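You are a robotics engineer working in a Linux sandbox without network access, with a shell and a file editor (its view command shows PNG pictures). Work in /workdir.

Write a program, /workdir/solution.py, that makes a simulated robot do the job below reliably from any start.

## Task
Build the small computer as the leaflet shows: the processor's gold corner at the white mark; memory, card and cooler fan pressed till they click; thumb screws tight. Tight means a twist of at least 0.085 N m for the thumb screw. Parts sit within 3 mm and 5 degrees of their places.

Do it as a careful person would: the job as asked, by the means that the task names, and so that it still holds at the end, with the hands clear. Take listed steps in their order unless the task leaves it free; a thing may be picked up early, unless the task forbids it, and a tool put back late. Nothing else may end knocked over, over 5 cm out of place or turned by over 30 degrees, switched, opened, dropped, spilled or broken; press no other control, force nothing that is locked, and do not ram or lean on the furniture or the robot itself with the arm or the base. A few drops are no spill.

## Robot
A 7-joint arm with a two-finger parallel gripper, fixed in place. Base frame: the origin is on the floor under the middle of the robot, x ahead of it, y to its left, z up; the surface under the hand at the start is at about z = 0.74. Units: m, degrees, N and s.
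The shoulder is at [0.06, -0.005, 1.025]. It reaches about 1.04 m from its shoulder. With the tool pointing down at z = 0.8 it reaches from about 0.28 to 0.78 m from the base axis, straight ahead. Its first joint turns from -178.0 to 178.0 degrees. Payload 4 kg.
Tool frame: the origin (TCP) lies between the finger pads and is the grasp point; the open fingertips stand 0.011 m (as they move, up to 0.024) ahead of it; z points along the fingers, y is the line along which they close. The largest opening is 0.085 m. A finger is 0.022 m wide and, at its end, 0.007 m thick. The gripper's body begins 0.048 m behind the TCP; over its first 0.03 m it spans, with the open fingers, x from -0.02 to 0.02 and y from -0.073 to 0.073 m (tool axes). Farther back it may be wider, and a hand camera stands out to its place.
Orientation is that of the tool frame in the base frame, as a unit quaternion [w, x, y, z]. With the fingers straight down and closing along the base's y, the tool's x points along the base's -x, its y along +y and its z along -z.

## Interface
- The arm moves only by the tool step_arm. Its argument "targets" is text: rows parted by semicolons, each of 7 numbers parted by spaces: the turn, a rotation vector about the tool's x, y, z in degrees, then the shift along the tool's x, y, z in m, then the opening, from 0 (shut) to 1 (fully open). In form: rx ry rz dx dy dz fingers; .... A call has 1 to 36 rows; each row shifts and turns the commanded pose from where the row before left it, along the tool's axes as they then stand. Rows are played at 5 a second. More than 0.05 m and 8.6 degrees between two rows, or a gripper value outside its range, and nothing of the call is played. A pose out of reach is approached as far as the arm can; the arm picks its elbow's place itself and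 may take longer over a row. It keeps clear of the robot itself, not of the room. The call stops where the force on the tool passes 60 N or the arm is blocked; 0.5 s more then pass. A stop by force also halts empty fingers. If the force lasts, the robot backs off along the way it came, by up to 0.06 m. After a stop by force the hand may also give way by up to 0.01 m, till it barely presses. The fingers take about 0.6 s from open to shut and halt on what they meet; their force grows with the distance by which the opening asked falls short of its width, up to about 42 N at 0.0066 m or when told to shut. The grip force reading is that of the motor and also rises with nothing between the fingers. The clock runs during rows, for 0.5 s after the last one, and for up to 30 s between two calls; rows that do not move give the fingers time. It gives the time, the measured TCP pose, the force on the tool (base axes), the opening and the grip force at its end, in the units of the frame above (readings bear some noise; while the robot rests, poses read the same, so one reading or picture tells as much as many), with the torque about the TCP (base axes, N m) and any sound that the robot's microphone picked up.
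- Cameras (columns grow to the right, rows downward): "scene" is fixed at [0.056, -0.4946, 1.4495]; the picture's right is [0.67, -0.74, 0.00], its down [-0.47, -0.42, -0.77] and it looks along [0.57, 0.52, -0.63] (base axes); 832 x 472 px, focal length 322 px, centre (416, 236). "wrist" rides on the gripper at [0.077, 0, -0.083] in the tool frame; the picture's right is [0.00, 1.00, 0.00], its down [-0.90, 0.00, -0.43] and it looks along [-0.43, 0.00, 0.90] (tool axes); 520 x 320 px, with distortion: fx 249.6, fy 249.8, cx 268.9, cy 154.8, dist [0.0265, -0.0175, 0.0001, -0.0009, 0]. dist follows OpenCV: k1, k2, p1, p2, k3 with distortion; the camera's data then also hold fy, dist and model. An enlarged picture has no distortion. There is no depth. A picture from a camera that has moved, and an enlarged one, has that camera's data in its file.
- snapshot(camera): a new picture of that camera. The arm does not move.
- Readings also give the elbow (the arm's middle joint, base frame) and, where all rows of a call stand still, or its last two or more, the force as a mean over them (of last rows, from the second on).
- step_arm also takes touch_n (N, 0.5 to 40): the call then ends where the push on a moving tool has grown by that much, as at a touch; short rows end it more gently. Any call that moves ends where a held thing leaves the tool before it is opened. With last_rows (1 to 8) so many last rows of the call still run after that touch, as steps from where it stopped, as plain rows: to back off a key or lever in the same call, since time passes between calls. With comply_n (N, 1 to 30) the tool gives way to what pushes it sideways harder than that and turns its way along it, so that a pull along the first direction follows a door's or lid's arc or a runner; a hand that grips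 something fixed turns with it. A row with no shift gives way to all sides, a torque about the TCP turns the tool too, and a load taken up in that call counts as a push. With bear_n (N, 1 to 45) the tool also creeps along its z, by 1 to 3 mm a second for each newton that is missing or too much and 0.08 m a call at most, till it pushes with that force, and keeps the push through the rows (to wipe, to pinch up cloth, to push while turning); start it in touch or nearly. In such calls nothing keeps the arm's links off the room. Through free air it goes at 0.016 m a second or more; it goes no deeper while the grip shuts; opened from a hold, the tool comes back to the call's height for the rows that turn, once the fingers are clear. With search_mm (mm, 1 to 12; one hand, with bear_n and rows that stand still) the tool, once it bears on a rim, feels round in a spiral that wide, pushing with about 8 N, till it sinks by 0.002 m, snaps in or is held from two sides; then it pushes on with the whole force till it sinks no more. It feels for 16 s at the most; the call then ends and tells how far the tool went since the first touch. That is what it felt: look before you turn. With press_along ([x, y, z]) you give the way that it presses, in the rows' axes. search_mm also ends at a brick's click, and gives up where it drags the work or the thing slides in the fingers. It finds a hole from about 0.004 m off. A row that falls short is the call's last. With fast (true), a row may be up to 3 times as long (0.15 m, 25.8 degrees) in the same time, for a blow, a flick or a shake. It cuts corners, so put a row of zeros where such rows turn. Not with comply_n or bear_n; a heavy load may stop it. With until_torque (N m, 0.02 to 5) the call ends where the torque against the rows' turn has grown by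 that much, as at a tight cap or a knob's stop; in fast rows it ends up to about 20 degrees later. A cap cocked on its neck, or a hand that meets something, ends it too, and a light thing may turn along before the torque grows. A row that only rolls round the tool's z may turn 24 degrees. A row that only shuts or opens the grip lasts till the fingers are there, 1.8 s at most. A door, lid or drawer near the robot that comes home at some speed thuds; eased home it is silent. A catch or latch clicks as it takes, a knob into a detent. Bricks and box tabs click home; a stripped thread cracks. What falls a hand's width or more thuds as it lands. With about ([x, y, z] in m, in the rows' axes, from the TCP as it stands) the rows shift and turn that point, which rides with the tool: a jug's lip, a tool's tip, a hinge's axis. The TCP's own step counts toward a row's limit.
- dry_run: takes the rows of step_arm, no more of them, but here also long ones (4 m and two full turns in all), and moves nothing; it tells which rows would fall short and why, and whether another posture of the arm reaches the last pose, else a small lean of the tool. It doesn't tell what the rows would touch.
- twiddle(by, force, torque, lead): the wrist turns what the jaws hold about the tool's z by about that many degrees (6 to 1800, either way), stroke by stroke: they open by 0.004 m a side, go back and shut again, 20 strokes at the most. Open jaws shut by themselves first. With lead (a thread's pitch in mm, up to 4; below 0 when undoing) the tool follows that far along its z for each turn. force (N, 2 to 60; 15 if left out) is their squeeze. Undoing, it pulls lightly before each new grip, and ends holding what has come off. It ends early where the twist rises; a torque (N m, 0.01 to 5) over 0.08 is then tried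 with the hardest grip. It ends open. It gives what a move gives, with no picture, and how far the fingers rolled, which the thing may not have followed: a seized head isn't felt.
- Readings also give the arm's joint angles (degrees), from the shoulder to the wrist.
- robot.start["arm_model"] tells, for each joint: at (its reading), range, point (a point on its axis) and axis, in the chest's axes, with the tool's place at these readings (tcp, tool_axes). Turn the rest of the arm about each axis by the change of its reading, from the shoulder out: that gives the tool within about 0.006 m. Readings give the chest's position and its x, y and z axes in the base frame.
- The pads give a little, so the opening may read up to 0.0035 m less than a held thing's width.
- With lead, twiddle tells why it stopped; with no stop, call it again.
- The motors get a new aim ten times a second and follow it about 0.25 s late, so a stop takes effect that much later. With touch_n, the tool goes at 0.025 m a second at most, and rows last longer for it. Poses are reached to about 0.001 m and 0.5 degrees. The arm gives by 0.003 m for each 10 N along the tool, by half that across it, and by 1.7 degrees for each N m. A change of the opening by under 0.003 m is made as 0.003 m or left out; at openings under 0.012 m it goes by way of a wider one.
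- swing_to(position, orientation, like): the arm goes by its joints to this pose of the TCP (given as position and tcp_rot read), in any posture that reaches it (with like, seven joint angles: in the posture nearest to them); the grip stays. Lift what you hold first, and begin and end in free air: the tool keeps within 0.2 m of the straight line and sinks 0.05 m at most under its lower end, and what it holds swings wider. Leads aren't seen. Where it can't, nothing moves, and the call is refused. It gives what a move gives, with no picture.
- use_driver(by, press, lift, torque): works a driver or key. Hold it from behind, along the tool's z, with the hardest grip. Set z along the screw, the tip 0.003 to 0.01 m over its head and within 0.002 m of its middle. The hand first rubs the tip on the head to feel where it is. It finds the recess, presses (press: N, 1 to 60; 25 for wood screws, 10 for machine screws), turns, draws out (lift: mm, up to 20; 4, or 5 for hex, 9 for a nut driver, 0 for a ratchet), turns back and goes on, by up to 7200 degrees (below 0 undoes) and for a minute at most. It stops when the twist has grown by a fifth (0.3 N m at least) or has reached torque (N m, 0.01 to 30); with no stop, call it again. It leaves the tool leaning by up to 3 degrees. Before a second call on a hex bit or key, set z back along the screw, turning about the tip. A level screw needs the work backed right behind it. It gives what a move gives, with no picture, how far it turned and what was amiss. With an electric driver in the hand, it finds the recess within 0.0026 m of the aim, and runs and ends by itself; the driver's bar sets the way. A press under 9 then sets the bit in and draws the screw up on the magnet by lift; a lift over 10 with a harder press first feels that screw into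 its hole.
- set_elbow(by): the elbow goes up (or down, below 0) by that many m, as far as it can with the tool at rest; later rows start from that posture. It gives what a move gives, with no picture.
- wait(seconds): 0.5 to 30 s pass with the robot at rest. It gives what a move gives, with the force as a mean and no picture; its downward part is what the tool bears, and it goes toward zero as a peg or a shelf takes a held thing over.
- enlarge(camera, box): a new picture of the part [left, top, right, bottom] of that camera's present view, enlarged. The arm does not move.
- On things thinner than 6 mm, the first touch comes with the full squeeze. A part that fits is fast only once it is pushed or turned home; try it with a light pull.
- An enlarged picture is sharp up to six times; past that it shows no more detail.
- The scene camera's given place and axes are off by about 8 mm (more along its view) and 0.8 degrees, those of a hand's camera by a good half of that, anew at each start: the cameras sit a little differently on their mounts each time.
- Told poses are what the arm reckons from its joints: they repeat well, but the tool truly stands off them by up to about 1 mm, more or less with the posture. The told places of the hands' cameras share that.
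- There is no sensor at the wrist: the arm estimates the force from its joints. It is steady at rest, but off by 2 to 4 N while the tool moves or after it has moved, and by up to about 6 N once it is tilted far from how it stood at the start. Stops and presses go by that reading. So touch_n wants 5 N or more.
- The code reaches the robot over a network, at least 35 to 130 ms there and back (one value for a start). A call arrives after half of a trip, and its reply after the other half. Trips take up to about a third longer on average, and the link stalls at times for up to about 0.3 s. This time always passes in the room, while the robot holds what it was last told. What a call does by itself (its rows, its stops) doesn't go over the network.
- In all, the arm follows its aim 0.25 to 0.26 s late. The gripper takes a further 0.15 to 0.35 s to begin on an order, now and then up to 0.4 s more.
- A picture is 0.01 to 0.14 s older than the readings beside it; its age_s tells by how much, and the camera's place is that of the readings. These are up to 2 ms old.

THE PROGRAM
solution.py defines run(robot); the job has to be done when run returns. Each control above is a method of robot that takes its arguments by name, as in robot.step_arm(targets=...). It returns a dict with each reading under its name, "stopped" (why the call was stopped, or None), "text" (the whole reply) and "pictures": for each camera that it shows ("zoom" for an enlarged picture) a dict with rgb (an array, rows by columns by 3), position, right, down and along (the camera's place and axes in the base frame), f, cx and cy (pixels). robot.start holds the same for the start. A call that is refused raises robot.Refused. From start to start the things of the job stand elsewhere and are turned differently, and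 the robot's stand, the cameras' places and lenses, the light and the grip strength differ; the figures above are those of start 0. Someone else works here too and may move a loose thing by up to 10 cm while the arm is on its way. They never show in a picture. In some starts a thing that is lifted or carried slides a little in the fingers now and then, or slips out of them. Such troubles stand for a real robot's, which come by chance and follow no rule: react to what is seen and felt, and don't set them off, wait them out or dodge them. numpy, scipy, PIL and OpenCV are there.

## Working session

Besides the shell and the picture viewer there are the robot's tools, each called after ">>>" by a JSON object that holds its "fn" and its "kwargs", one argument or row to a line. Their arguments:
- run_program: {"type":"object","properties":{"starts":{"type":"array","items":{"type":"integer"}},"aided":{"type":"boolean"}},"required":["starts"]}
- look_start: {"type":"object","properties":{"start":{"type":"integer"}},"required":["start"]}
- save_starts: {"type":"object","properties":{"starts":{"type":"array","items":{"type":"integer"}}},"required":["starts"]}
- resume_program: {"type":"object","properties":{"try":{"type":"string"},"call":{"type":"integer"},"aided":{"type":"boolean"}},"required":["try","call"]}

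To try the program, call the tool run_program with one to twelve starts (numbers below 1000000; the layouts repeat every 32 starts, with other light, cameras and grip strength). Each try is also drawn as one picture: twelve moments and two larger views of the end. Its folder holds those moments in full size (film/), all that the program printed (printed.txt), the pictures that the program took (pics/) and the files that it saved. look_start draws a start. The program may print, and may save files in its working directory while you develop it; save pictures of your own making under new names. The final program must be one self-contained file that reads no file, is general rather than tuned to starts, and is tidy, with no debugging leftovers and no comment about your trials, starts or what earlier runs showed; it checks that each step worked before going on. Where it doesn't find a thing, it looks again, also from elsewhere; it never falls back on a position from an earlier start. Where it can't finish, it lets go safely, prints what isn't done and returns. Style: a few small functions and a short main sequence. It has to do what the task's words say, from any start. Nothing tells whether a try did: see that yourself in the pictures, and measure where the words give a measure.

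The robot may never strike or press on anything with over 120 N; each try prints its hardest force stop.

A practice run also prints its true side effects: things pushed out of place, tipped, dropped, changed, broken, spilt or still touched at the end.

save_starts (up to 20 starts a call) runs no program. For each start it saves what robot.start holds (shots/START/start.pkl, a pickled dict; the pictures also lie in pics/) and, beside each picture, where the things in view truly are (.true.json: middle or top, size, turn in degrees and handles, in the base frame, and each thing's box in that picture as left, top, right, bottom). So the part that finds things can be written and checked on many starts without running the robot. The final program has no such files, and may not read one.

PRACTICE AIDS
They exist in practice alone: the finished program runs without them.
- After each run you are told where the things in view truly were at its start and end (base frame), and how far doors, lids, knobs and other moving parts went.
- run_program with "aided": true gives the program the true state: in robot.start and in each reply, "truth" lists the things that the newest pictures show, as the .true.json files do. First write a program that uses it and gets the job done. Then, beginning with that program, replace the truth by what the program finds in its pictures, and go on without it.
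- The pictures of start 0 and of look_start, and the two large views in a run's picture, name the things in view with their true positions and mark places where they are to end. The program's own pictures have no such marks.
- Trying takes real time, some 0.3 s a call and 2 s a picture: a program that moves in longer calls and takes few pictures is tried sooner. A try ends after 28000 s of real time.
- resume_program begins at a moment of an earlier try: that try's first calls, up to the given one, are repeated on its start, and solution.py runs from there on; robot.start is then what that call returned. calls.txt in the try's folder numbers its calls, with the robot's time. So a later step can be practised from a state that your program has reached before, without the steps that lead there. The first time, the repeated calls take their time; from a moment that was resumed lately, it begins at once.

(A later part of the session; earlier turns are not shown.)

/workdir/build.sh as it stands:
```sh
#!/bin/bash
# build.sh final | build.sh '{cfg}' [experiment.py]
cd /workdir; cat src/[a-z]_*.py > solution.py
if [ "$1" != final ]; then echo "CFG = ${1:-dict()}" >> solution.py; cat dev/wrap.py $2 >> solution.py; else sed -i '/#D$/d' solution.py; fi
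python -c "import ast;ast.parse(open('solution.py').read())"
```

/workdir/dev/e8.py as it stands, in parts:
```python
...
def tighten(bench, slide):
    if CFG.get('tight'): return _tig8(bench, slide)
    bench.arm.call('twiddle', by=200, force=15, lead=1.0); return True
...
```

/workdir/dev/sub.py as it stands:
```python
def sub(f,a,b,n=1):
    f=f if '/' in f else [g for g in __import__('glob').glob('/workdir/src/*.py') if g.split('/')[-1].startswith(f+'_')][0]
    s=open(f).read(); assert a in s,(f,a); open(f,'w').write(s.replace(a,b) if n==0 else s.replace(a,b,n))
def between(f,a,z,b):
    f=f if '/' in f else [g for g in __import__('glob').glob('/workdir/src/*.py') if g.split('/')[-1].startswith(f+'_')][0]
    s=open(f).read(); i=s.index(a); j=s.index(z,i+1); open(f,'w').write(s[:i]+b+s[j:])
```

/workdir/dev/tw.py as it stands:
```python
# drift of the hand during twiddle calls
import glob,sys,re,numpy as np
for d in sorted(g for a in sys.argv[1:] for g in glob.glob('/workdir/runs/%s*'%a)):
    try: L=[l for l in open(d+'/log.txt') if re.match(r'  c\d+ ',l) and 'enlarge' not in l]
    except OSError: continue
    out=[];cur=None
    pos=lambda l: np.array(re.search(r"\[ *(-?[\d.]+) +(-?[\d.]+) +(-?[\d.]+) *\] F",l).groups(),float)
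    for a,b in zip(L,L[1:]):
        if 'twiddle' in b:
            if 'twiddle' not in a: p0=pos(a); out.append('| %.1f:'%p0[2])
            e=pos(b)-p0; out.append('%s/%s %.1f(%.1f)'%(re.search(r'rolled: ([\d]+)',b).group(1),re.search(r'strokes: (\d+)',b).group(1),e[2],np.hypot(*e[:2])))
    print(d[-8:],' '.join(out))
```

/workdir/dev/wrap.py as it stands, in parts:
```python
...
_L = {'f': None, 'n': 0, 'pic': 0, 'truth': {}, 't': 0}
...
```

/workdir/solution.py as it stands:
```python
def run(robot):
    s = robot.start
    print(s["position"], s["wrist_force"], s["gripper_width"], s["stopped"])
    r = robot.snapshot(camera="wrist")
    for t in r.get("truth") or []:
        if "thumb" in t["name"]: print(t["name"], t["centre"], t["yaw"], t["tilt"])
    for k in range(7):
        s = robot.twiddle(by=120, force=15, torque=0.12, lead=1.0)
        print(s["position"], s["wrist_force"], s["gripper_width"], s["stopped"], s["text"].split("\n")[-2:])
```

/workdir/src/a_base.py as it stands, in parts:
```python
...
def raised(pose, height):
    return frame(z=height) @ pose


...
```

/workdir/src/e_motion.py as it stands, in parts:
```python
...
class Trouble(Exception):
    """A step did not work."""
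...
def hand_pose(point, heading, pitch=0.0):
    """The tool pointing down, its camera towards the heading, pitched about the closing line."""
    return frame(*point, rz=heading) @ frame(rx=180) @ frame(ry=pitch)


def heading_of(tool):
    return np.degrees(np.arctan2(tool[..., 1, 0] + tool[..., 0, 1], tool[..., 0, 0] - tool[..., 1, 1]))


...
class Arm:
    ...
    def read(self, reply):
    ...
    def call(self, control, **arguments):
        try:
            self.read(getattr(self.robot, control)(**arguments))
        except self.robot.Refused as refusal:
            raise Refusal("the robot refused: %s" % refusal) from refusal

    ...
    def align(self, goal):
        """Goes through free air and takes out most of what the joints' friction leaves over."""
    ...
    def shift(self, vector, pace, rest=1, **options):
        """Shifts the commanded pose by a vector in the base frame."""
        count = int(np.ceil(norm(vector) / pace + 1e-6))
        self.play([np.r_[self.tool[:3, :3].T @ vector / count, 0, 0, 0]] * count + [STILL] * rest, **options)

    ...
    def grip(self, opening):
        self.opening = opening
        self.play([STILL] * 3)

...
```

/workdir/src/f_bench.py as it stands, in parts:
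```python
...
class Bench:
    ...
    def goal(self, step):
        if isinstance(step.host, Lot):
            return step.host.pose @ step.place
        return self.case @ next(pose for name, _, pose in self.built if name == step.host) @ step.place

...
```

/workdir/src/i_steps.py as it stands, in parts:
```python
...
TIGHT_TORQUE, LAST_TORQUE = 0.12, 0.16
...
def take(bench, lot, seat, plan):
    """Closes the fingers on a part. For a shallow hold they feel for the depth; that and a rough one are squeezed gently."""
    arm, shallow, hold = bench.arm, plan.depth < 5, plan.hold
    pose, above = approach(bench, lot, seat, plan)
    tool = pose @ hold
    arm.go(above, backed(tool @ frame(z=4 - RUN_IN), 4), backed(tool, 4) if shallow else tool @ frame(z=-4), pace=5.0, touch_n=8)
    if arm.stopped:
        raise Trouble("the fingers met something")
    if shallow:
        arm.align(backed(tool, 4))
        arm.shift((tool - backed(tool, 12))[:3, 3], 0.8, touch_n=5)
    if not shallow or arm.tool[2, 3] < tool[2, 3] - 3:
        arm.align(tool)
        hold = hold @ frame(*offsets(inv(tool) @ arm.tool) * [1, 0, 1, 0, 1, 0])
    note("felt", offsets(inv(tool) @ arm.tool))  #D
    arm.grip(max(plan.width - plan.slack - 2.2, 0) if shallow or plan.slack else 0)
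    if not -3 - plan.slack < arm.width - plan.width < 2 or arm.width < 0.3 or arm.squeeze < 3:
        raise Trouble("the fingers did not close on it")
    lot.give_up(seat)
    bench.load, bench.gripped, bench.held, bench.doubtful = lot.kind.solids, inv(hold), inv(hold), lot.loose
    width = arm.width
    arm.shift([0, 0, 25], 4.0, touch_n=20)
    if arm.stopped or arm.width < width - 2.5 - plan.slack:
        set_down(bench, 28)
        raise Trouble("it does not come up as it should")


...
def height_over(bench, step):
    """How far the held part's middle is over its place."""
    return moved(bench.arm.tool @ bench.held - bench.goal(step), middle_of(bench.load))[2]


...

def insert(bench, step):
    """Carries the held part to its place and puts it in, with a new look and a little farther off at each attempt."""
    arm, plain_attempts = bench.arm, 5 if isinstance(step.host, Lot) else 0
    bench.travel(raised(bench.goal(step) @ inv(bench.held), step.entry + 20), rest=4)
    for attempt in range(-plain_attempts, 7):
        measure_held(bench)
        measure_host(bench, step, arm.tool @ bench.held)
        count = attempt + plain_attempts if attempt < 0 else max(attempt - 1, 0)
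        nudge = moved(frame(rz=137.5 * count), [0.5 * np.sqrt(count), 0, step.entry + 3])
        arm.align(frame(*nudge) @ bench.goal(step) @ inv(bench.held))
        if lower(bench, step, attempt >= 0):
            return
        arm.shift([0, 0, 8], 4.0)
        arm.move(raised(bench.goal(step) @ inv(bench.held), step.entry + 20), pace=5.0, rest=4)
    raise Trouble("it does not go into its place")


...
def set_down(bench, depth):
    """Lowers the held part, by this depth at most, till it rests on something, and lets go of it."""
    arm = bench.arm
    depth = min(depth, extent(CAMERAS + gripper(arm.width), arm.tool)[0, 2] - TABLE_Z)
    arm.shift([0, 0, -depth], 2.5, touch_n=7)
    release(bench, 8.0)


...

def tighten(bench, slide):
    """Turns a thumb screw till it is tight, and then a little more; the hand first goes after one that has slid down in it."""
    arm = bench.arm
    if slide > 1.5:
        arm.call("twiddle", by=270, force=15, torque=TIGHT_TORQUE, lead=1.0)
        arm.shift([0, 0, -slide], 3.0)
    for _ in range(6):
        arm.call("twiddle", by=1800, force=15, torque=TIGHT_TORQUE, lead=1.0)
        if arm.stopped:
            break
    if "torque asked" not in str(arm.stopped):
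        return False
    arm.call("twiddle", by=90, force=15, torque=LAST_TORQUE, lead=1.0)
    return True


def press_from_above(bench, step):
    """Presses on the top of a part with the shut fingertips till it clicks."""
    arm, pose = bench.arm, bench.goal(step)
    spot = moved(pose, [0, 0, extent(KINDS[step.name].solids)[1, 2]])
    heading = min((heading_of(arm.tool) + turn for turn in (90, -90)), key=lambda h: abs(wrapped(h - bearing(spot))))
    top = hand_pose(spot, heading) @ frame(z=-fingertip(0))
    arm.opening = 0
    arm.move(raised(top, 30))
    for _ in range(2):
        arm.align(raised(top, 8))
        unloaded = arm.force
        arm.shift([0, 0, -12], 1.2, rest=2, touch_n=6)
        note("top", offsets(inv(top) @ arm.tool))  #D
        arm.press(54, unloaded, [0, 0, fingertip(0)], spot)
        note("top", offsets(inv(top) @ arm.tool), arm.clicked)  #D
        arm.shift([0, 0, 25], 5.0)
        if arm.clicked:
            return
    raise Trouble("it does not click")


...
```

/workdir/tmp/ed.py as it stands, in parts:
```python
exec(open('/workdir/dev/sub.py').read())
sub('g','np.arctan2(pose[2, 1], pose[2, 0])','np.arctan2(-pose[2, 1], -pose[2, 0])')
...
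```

```bash
cd /workdir && cat > tmp/ed1.py <<'EOF'
exec(open('/workdir/dev/sub.py').read())
s=open('/workdir/src/i_steps.py').read()
a=s.index('def tighten(bench, slide):'); b=s.index('def press_from_above')
sub('i',s[a:b],'''def tighten(bench, step):
    """Turns a thumb screw till it is tight, and then a little more. Between the turns the hand is set back on its head."""
    arm, travel = bench.arm, height_over(bench, step)
    home = np.r_[(arm.tool @ bench.held)[:2, 3], (bench.goal(step) @ inv(bench.gripped))[2, 3]]
    for _ in range(8):
        with suppress(Slipped):
            arm.call("twiddle", by=600, force=15, torque=TIGHT_TORQUE, lead=1.0)
        if "torque asked" in str(arm.stopped):
            arm.call("twiddle", by=90, force=15, torque=LAST_TORQUE, lead=1.0)
            return True
        travel = max(travel - 1.4, 0)
        arm.grip(21)
        arm.align(raised(hand_pose(home, heading_of(arm.tool)), travel))
    return False


''')
sub('i','''    insert(bench, step)
    tight = step.fastening != "screw" or tighten(bench, (bench.held - bench.gripped)[2, 3])
''','''    if not stands_in_hole(bench, step):
        insert(bench, step)
    tight = step.fastening != "screw" or tighten(bench, step)
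''')
sub('i','''    width = arm.width
    arm.shift([0, 0, 25], 4.0, touch_n=20)
    if arm.stopped or arm.width < width - 2.5 - plan.slack:
        set_down(bench, 28)
        raise Trouble("it does not come up as it should")
''','''    if not stands_in_hole(bench, plan.step):
        lift(bench, plan.slack)


def stands_in_hole(bench, step):
    """Whether the held part is a screw that is in its hole already, where its thread may have caught."""
    error = (bench.arm.tool @ bench.held - bench.goal(step))[:3, 3]
    return step.fastening == "screw" and norm(error[:2]) < 3 and error[2] < step.entry + 3


def lift(bench, slack):
    arm, width = bench.arm, bench.arm.width
    arm.shift([0, 0, 25], 4.0, touch_n=20)
    if arm.stopped or arm.width < width - 2.5 - slack:
        set_down(bench, 28)
        raise Trouble("it does not come up as it should")
''')
EOF
python tmp/ed1.py && sed -i 's/def tighten(bench, slide):/def tighten(bench, step):/; s/return _tig8(bench, slide)/return _tig8(bench, step)/' dev/e8.py && cat > dev/e9.py <<'EOF'
# the first tightening of each screw gives up half way
_tig9 = tighten; _L['half'] = set()
def tighten(bench, step):
    if _L['k'] in _L['half']: return _tig9(bench, step)
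    _L['half'].add(_L['k']); bench.arm.call('twiddle', by=500, force=15, lead=1.0); return False
EOF
./build.sh 'dict(count=3)' && echo ok
```

```text
ok
```

>>> {"fn": "run_program", "kwargs": {
  "starts": [100],
  "aided": true
}}

```text
start 100: the program ran to its end; ended at 610 s after 156 calls; force stops 0; side effects: none; picture: runs/046_start100/film.png
truly, at the start (base frame, m): small mainboard middle [0.331, 0.62, 0.768], turned -27.0 degrees; new processor middle [0.298, 0.346, 0.756], turned -68.0 degrees; small heatsink middle [0.219, 0.46, 0.757], turned 14.0 degrees; slim power unit middle [0.713, 0.279, 0.761], turned -45.0 degrees; twin drive cage middle [0.78, 0.214, 0.763], turned -64.0 degrees; small hard drive middle [0.818, 0.109, 0.78], turned -77.0 degrees; small hard drive middle [0.826, 0.076, 0.78], turned -77.0 degrees; white case fan middle [0.724, 0.011, 0.77], turned 121.0 degrees; thumb screw middle [0.378, 0.293, 0.763], turned -48.0 degrees; thumb screw middle [0.406, 0.262, 0.763], turned -48.0 degrees; thumb screw middle [0.435, 0.231, 0.763], turned -48.0 degrees; cooler fan middle [0.155, 0.556, 0.747], turned -159.0 degrees; blue memory module middle [0.592, 0.045, 0.76], turned -24.0 degrees; blue memory module middle [0.604, 0.074, 0.76], turned -24.0 degrees; network card middle [0.475, 0.127, 0.769], turned -70.0 degrees; screw stand middle [0.406, 0.262, 0.748], turned -48.0 degrees
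truly, at the end (base frame, m): small mainboard middle [0.462, 0.426, 0.77], turned -45.0 degrees; new processor middle [0.298, 0.346, 0.756], turned -68.0 degrees; small heatsink middle [0.219, 0.46, 0.757], turned 14.0 degrees; slim power unit middle [0.713, 0.279, 0.761], turned -45.0 degrees; twin drive cage middle [0.78, 0.214, 0.763], turned -64.0 degrees; small hard drive middle [0.818, 0.109, 0.78], turned -77.0 degrees; small hard drive middle [0.826, 0.076, 0.78], turned -77.0 degrees; thumb screw middle [0.353, 0.427, 0.765], turned -71.0 degrees; thumb screw middle [0.548, 0.403, 0.765], turned -58.0 degrees; thumb screw middle [0.435, 0.231, 0.763], turned -48.0 degrees; cooler fan middle [0.155, 0.556, 0.747], turned -159.0 degrees; blue memory module middle [0.592, 0.045, 0.76], turned -24.0 degrees; blue memory module middle [0.604, 0.074, 0.76], turned -24.0 degrees; network card middle [0.475, 0.127, 0.769], turned -70.0 degrees; small computer case middle [0.504, 0.372, 0.775], turned -45.0 degrees; leaflet middle [0.717, 0.602, 0.873], turned -51.0 degrees
```

```bash
cd /workdir && python dev/tw.py 046 | cut -c1-400; grep -A16 -m1 "twiddle" runs/046_start100/log.txt | cut -c1-170 | head -20
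```

```text
start100 | 799.0: 600/5 3.1(0.3) | 797.6: 600/5 3.0(0.6) | 795.5: 600/4 3.7(0.4) | 795.5: 383/5 2.6(0.1) 2/2 2.7(0.4) | 799.9: 600/5 2.8(0.7) | 798.3: 600/5 3.6(0.5) | 797.2: 600/4 1.9(0.7) | 795.8: 373/5 1.5(0.4) 2/2 1.5(0.4)
  c92 193s twiddle 1 {'by': 600, 'force': 15, 'torque': 0.12, 'lead': 1.0} [353.2 426.2 802.1] F [-0.4, -0.1, -1.5] M [0.01, -0.09, 0.02] w 21.1 g 0.1 j3,7 [8.8, -63.4]  
  c93 194s grip<tighten<build_in 3  [353.2 426.2 802. ] F [-0.4, -0.1, -1.5] M [0.01, -0.1, 0.02] w 21.1 g 0.1 j3,7 [8.8, -63.4]  mean force: [-0.44, -0.1, -1.46] | joint
  c94 195s go<move<align 3  [353.2 426.7 797.6] F [-0.2, 0.0, 0.2] M [-0.02, -0.02, 0.05] w 21.1 g 0.1 j3,7 [9.3, -64.0]  mean force: [-0.21, -0.06, 0.03] | joints allow 
  c95 242s twiddle 1 {'by': 600, 'force': 15, 'torque': 0.12, 'lead': 1.0} [352.8 426.3 800.6] F [0.0, -0.5, -0.3] M [0.23, -0.08, -0.01] w 21.1 g 0.0 j3,7 [24.1, -112.4]
  c96 243s grip<tighten<build_in 3  [352.8 426.2 800.5] F [0.0, -0.4, -0.3] M [0.23, -0.07, 0.0] w 21.1 g 0.1 j3,7 [24.1, -112.4]  mean force: [0.0, -0.47, -0.27] | joint
  c97 244s go<move<align 3  [353.  426.5 796.8] F [-1.1, -0.5, 1.1] M [0.16, -0.17, 0.03] w 21.1 g 0.0 j3,7 [24.2, -112.7]  mean force: [-1.05, -0.45, 0.99] | joints allo
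  c98 245s go<move<align 3  [354.  426.5 796. ] F [-1.6, -0.6, 1.1] M [0.17, -0.26, 0.04] w 21.1 g 0.1 j3,7 [24.1, -112.6]  mean force: [-1.56, -0.64, 1.12] | joints allo
  c99 246s go<move<align 3  [353.1 426.4 795.6] F [-1.2, -0.7, 0.4] M [0.13, -0.17, 0.02] w 21.1 g 0.1 j3,7 [23.9, -112.3]  mean force: [-1.2, -0.74, 0.43] | joints allow
  c100 248s go<move<align 3  [353.6 426.3 796.8] F [-1.0, -1.2, 0.0] M [0.19, -0.11, 0.0] w 21.1 g 0.1 j3,7 [24.2, -112.6]  mean force: [-0.91, -1.18, -0.02] | joints all
  c101 249s go<move<align 3  [353.5 426.2 795.5] F [-0.8, -1.2, 0.4] M [0.16, -0.09, 0.02] w 21.1 g 0.1 j3,7 [24.1, -112.6]  mean force: [-0.85, -1.2, 0.23] | joints allo
  c102 294s twiddle 1 {'by': 600, 'force': 15, 'torque': 0.12, 'lead': 1.0} [353.2 426.5 799.2] F [0.7, 0.9, -0.8] M [-0.2, 0.22, 0.02] w 21.1 g 0.0 j3,7 [39.2, -162.9]  
  c103 296s grip<tighten<build_in 3  [353.2 426.6 799.2] F [0.7, 1.0, -0.8] M [-0.21, 0.21, 0.03] w 21.1 g 0.0 j3,7 [39.2, -162.9]  mean force: [0.73, 0.96, -0.77] | join
  c104 297s go<move<align 3  [353.2 426.1 794.4] F [0.6, 0.0, 0.4] M [-0.05, 0.21, 0.1] w 21.1 g 0.1 j3,7 [38.9, -162.6]  mean force: [0.63, 0.07, 0.32] | joints allow a 
  c105 298s go<move<align 3  [353.2 426.1 794.5] F [0.6, 0.0, 0.4] M [-0.05, 0.2, 0.11] w 21.1 g 0.0 j3,7 [38.9, -162.6]  mean force: [0.63, -0.01, 0.4] | joints allow a 
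  c106 299s go<move<align 3  [353.2 426.  795.5] F [0.3, -0.2, -0.7] M [-0.07, 0.13, 0.04] w 21.1 g 0.1 j3,7 [39.2, -163.1]  mean force: [0.29, -0.18, -0.66] | joints all
  c107 347s twiddle 1 {'by': 600, 'force': 15, 'torque': 0.12, 'lead': 1.0} [353.1 426.1 798.1] F [1.2, -0.5, -0.9] M [0.06, 0.2, -0.03] w 20.5 g 0.0 j3,7 [0.7, -44.0] ST
  c108 358s twiddle 1 {'by': 90, 'force': 15, 'torque': 0.16, 'lead': 1.0} [352.9 426.2 798.2] F [0.0, 1.0, -0.4] M [-0.22, -0.04, -0.01] w 21.1 g 0.0 j3,7 [2.5, -49.4] S
```

```bash
cd /workdir; ./build.sh 'dict(count=12, skip=(3,4,5,6,7,8,9))' dev/e9.py && echo ok
```

```text
ok
```

>>> {"fn": "run_program", "kwargs": {
  "starts": [132,141],
  "aided": true
}}

```text
start 132: the program ran to its end; ended at 1093 s after 308 calls; force stops 0; side effects: none; picture: runs/047_start132/film.png
truly, at the start (base frame, m): small mainboard middle [0.331, 0.62, 0.768], turned -27.0 degrees; new processor middle [0.298, 0.346, 0.756], turned -68.0 degrees; small heatsink middle [0.219, 0.46, 0.757], turned 14.0 degrees; slim power unit middle [0.713, 0.279, 0.761], turned -45.0 degrees; twin drive cage middle [0.78, 0.214, 0.763], turned -64.0 degrees; small hard drive middle [0.818, 0.109, 0.78], turned -77.0 degrees; small hard drive middle [0.826, 0.076, 0.78], turned -77.0 degrees; white case fan middle [0.724, 0.011, 0.77], turned 121.0 degrees; thumb screw middle [0.378, 0.293, 0.763], turned -48.0 degrees; thumb screw middle [0.406, 0.262, 0.763], turned -48.0 degrees; thumb screw middle [0.435, 0.231, 0.763], turned -48.0 degrees; cooler fan middle [0.155, 0.556, 0.747], turned -159.0 degrees; blue memory module middle [0.592, 0.045, 0.76], turned -24.0 degrees; blue memory module middle [0.604, 0.074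, 0.76], turned -24.0 degrees; network card middle [0.475, 0.127, 0.769], turned -70.0 degrees; card stand middle [0.479, 0.136, 0.746], turned 20.0 degrees
truly, at the end (base frame, m): small mainboard middle [0.462, 0.427, 0.77], turned -45.0 degrees; new processor middle [0.298, 0.346, 0.756], turned -68.0 degrees; small heatsink middle [0.219, 0.46, 0.757], turned 14.0 degrees; slim power unit middle [0.713, 0.279, 0.761], turned -45.0 degrees; twin drive cage middle [0.556, 0.351, 0.779], turned -45.0 degrees; white case fan middle [0.724, 0.011, 0.77], turned 121.0 degrees; thumb screw middle [0.353, 0.427, 0.765], turned -77.0 degrees; thumb screw middle [0.548, 0.404, 0.765], turned -56.0 degrees; thumb screw middle [0.513, 0.306, 0.765], turned -61.0 degrees; cooler fan middle [0.155, 0.556, 0.747], turned -159.0 degrees; blue memory module middle [0.592, 0.045, 0.76], turned -24.0 degrees; blue memory module middle [0.604, 0.074, 0.76], turned -24.0 degrees; network card middle [0.475, 0.127, 0.769], turned -70.0 degrees; small computer case middle [0.504, 0.372, 0.775], turned -45.0 degrees; screw stand middle [0.406, 0.262, 0.748], turned -48.0 degrees; card stand middle [0.479, 0.136, 0.746], turned 20.0 degrees

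start 141: the program ran to its end; ended at 1085 s after 305 calls; force stops 0; side effects: none; picture: runs/047_start141/film.png
truly, at the start (base frame, m): small mainboard middle [0.566, 0.285, 0.768], turned -114.0 degrees; new processor middle [0.372, 0.139, 0.756], turned -100.0 degrees; small heatsink middle [0.3, 0.216, 0.757], turned -178.0 degrees; slim power unit middle [0.51, -0.263, 0.761], turned 87.0 degrees; twin drive cage middle [0.453, -0.435, 0.763], turned 125.0 degrees; small hard drive middle [0.636, -0.341, 0.78], turned -66.0 degrees; small hard drive middle [0.65, -0.372, 0.78], turned -66.0 degrees; white case fan middle [0.792, -0.393, 0.77], turned -72.0 degrees; thumb screw middle [0.331, 0.013, 0.763], turned -105.0 degrees; thumb screw middle [0.32, -0.028, 0.763], turned -105.0 degrees; thumb screw middle [0.309, -0.068, 0.763], turned -105.0 degrees; cooler fan middle [0.384, 0.353, 0.747], turned -75.0 degrees; blue memory module middle [0.365, -0.29, 0.76], turned -102.0 degrees; blue memory module middle [0.396, -0.297, 0.76], turned -102.0 degrees; network card middle [0.34, -0.145, 0.769], turned -85.0 degrees; small computer case middle [0.519, -0.043, 0.775], turned -90.0 degrees
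truly, at the end (base frame, m): small mainboard middle [0.528, 0.025, 0.77], turned -90.0 degrees; new processor middle [0.372, 0.139, 0.756], turned -100.0 degrees; small heatsink middle [0.3, 0.216, 0.757], turned -178.0 degrees; slim power unit middle [0.51, -0.263, 0.761], turned 87.0 degrees; twin drive cage middle [0.541, -0.095, 0.779], turned -90.0 degrees; small hard drive middle [0.636, -0.341, 0.78], turned -66.0 degrees; small hard drive middle [0.65, -0.372, 0.78], turned -66.0 degrees; white case fan middle [0.792, -0.393, 0.77], turned -72.0 degrees; thumb screw middle [0.479, -0.096, 0.765], turned -138.0 degrees; thumb screw middle [0.573, -0.052, 0.765], turned -104.0 degrees; thumb screw middle [0.451, 0.102, 0.765], turned -114.0 degrees; cooler fan middle [0.384, 0.353, 0.747], turned -75.0 degrees; blue memory module middle [0.365, -0.29, 0.76], turned -102.0 degrees; blue memory module middle [0.396, -0.297, 0.76], turned -102.0 degrees; network card middle [0.34, -0.145, 0.769], turned -85.0 degrees; small computer case middle [0.519, -0.043, 0.775], turned -90.0 degrees
```

```bash
cd /workdir && python dev/tw.py 047 | cut -c1-600; grep -h "TROUBLE\|FOUND\|plan \|lift<" runs/047_start*/log.txt | cut -c1-190 | head -50
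```

```text
start132 | 800.5: 500/4 -2.5(0.5) | 799.6: 600/5 -3.1(1.5) | 798.1: 600/5 -3.0(1.1) | 797.0: 462/6 -1.5(0.4) 62/3 -1.5(0.4) | 800.4: 500/4 -1.7(0.4) | 800.1: 600/5 -2.0(0.2) | 798.6: 600/5 -1.2(0.2) | 797.3: 466/5 -1.0(0.1) 2/2 -0.9(0.3) | 800.6: 500/4 -1.9(0.9) | 799.4: 600/5 -2.8(0.7) | 797.9: 600/5 -1.7(0.6) | 796.4: 451/5 -2.4(0.3) 2/2 -2.3(0.2)
start141 | 800.5: 500/4 -0.7(0.3) | 799.0: 600/5 -0.5(0.4) | 797.4: 600/5 -0.2(0.4) | 795.9: 460/6 -0.8(0.7) 2/2 -0.7(0.7) | 799.8: 500/4 -0.4(0.2) | 800.1: 600/5 -0.5(0.2) | 798.6: 600/5 -0.1(0.4) | 797.5: 462/6 -0.6(0.4) 1/2 -0.5(0.7) | 800.8: 500/4 0.4(0.4) | 799.5: 600/5 -0.2(0.7) | 798.5: 600/5 -0.7(0.9) | 796.6: 462/6 -0.3(0.6) 2/2 -0.4(0.7)
   plan case hold [-38.    -8.    28.57] [ 0.  0. -1.] lean 0 0 [24. 16.  0. 36.] cost 11 cpu 2.8
  c53 89s shift<lift<take 8 {'touch_n': 20} [294.3 630.2 810.1] F [0.8, -0.6, -2.8] M [0.04, 0.2, 0.27] w 23.9 g 41.0 j3,7 [-24.4, -15.7]  joints allow a turn about the tool's z of: [180.0, 
   plan case hold [-0.    0.   45.96] [ 0. -0. -1.] lean 0 0 [14.  9.  0. 26.] cost 7 cpu 0.6
  c78 133s shift<lift<take 8 {'touch_n': 20} [377.9 292.5 819.7] F [0.8, -0.9, -0.3] M [0.22, 0.08, 0.16] w 14.0 g 40.4 j3,7 [-21.0, -17.5]  joints allow a turn about the tool's z of: [230.0
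TROUBLE Trouble('it does not get tight') call 91
   FOUND 1 thumb screw [-144.  -67.   21.] up [0.01 0.   1.  ] m 0.65 ('true off', array([-0.1, -0.3, -1.2]), 'tilt', 0, 0, 'yaw', -179.0, 177)
   plan case hold [-0.    0.   45.96] [ 0. -0. -1.] lean 0 0 [14.  9.  0. 26.] cost 7 cpu 2.7
   plan case hold [-0.    0.   45.96] [ 0. -0. -1.] lean 0 0 [14.  9.  0. 26.] cost 7 cpu 0.4
  c144 440s shift<lift<take 8 {'touch_n': 20} [405.3 262.  820.1] F [1.9, -1.0, 0.6] M [0.22, 0.15, 0.23] w 14.0 g 40.7 j3,7 [5.3, 10.1]  joints allow a turn about the tool's z of: [240.0, -
TROUBLE Trouble('it does not get tight') call 157
   FOUND 2 thumb screw [ 9. 54. 21.] up [-0.  0.  1.] m 0.54 ('true off', array([ 0.9,  0. , -1. ]), 'tilt', 0, 0, 'yaw', 178.0, 175)
   plan case hold [ 0.    0.   45.96] [-0. -0. -1.] lean 0 0 [14.  9.  0. 26.] cost 7 cpu 2.2
   plan case hold [ -0.   -21.31  47.49] [ 0.    0.13 -0.99] lean 8 8 [42. 22.  0. 54.] cost 5 cpu 0.8
  c215 749s shift<lift<take 8 {'touch_n': 20} [774.5 212.  811.4] F [1.1, 0.1, -0.9] M [-0.07, 0.04, 0.32] w 41.9 g 41.2 j3,7 [-4.6, 8.9]  joints allow a turn about the tool's z of: [190.0, 
   plan case hold [-0.    0.   45.96] [ 0. -0. -1.] lean 0 0 [14.  9.  0. 26.] cost 7 cpu 0.4
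  c240 791s shift<lift<take 8 {'touch_n': 20} [433.5 230.8 819.9] F [0.9, -1.0, -0.3] M [0.05, 0.18, 0.09] w 14.0 g 41.0 j3,7 [-8.4, 3.7]  joints allow a turn about the tool's z of: [240.0, 
TROUBLE Trouble('it does not get tight') call 253
   FOUND 3 thumb screw [ 53. -40.  21.] up [-0. -0.  1.] m 0.56 ('true off', array([ 0.9, -0.9, -0.6]), 'tilt', 0, 0, 'yaw', 176.0, 169)
   plan case hold [-0.   -0.   45.96] [ 0.  0. -1.] lean 0 0 [14.  9.  0. 26.] cost 7 cpu 2.7
   plan case hold [-38.    -8.    28.57] [ 0.  0. -1.] lean 0 0 [24. 16.  0. 36.] cost 11 cpu 2.8
  c53 90s shift<lift<take 8 {'touch_n': 20} [573.9 322.9 810.1] F [-0.1, 0.0, -4.4] M [0.08, 0.02, -0.19] w 24.0 g 48.6 j3,7 [-4.7, -58.5]  joints allow a turn about the tool's z of: [150.0,
   plan case hold [-0.    0.   45.96] [ 0. -0. -1.] lean 0 0 [14.  9.  0. 26.] cost 7 cpu 0.6
  c76 132s shift<lift<take 8 {'touch_n': 20} [309.6 -68.  818.6] F [-0.1, 0.0, -1.3] M [-0.18, -0.12, -0.1] w 14.0 g 49.1 j3,7 [-2.7, -2.2]  joints allow a turn about the tool's z of: [260.0
TROUBLE Trouble('it does not get tight') call 91
   FOUND 1 thumb screw [-145.  -67.   21.] up [-0.  0.  1.] m 0.73 ('true off', array([-0.7, -0.1, -0.9]), 'tilt', 0, 0, 'yaw', 133.0, 131)
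   plan case hold [ 0.    0.   45.96] [-0. -0. -1.] lean 0 0 [14.  9.  0. 26.] cost 7 cpu 2.9
   plan case hold [-0.    0.   45.96] [ 0. -0. -1.] lean 0 0 [14.  9.  0. 26.] cost 7 cpu 0.4
  c150 442s shift<lift<take 8 {'touch_n': 20} [320.4 -26.8 818.8] F [0.0, -0.4, -1.5] M [-0.15, 0.01, -0.02] w 14.0 g 48.5 j3,7 [16.9, 8.5]  joints allow a turn about the tool's z of: [250.0
TROUBLE Trouble('it does not get tight') call 167
   FOUND 2 thumb screw [ 9. 54. 21.] up [-0.    0.01  1.  ] m 0.73 ('true off', array([-0.6, -0.1, -0.9]), 'tilt', 0, 0, 'yaw', 134.0, 132)
   plan case hold [ 0.    0.   45.96] [-0. -0. -1.] lean 0 0 [14.  9.  0. 26.] cost 7 cpu 2.2
   plan case hold [ -0.   -20.    46.71] [ 0.  0. -1.] lean 0 0 [42. 22.  0. 54.] cost 4 cpu 0.8
  c223 753s shift<lift<take 8 {'touch_n': 20} [ 456.1 -433.1  812.2] F [-0.4, -0.3, -2.2] M [-0.05, 0.06, -0.25] w 42.0 g 48.0 j3,7 [38.6, -74.5]  joints allow a turn about the tool's z of: 
   plan case hold [-0.   -0.   45.96] [ 0.  0. -1.] lean 0 0 [14.  9.  0. 26.] cost 7 cpu 0.4
  c247 796s shift<lift<take 8 {'touch_n': 20} [330.6  13.  819.4] F [-0.2, 0.3, -0.7] M [-0.18, -0.12, 0.01] w 14.0 g 48.3 j3,7 [-0.4, 12.0]  joints allow a turn about the tool's z of: [270.
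TROUBLE Trouble('it does not get tight') call 260
   FOUND 3 thumb screw [ 53. -40.  21.] up [-0. -0.  1.] m 0.69 ('true off', array([-0.3, -0.1, -0.9]), 'tilt', 0, 0, 'yaw', 104.0, 39)
   plan case hold [ 0.   -0.   45.96] [-0.  0. -1.] lean 0 0 [14.  9.  0. 26.] cost 7 cpu 2.2
```

```bash
cd /workdir; grep -l crack runs/04*/log.txt | head; ./build.sh 'dict()' && echo ok
```

```text
ok
```

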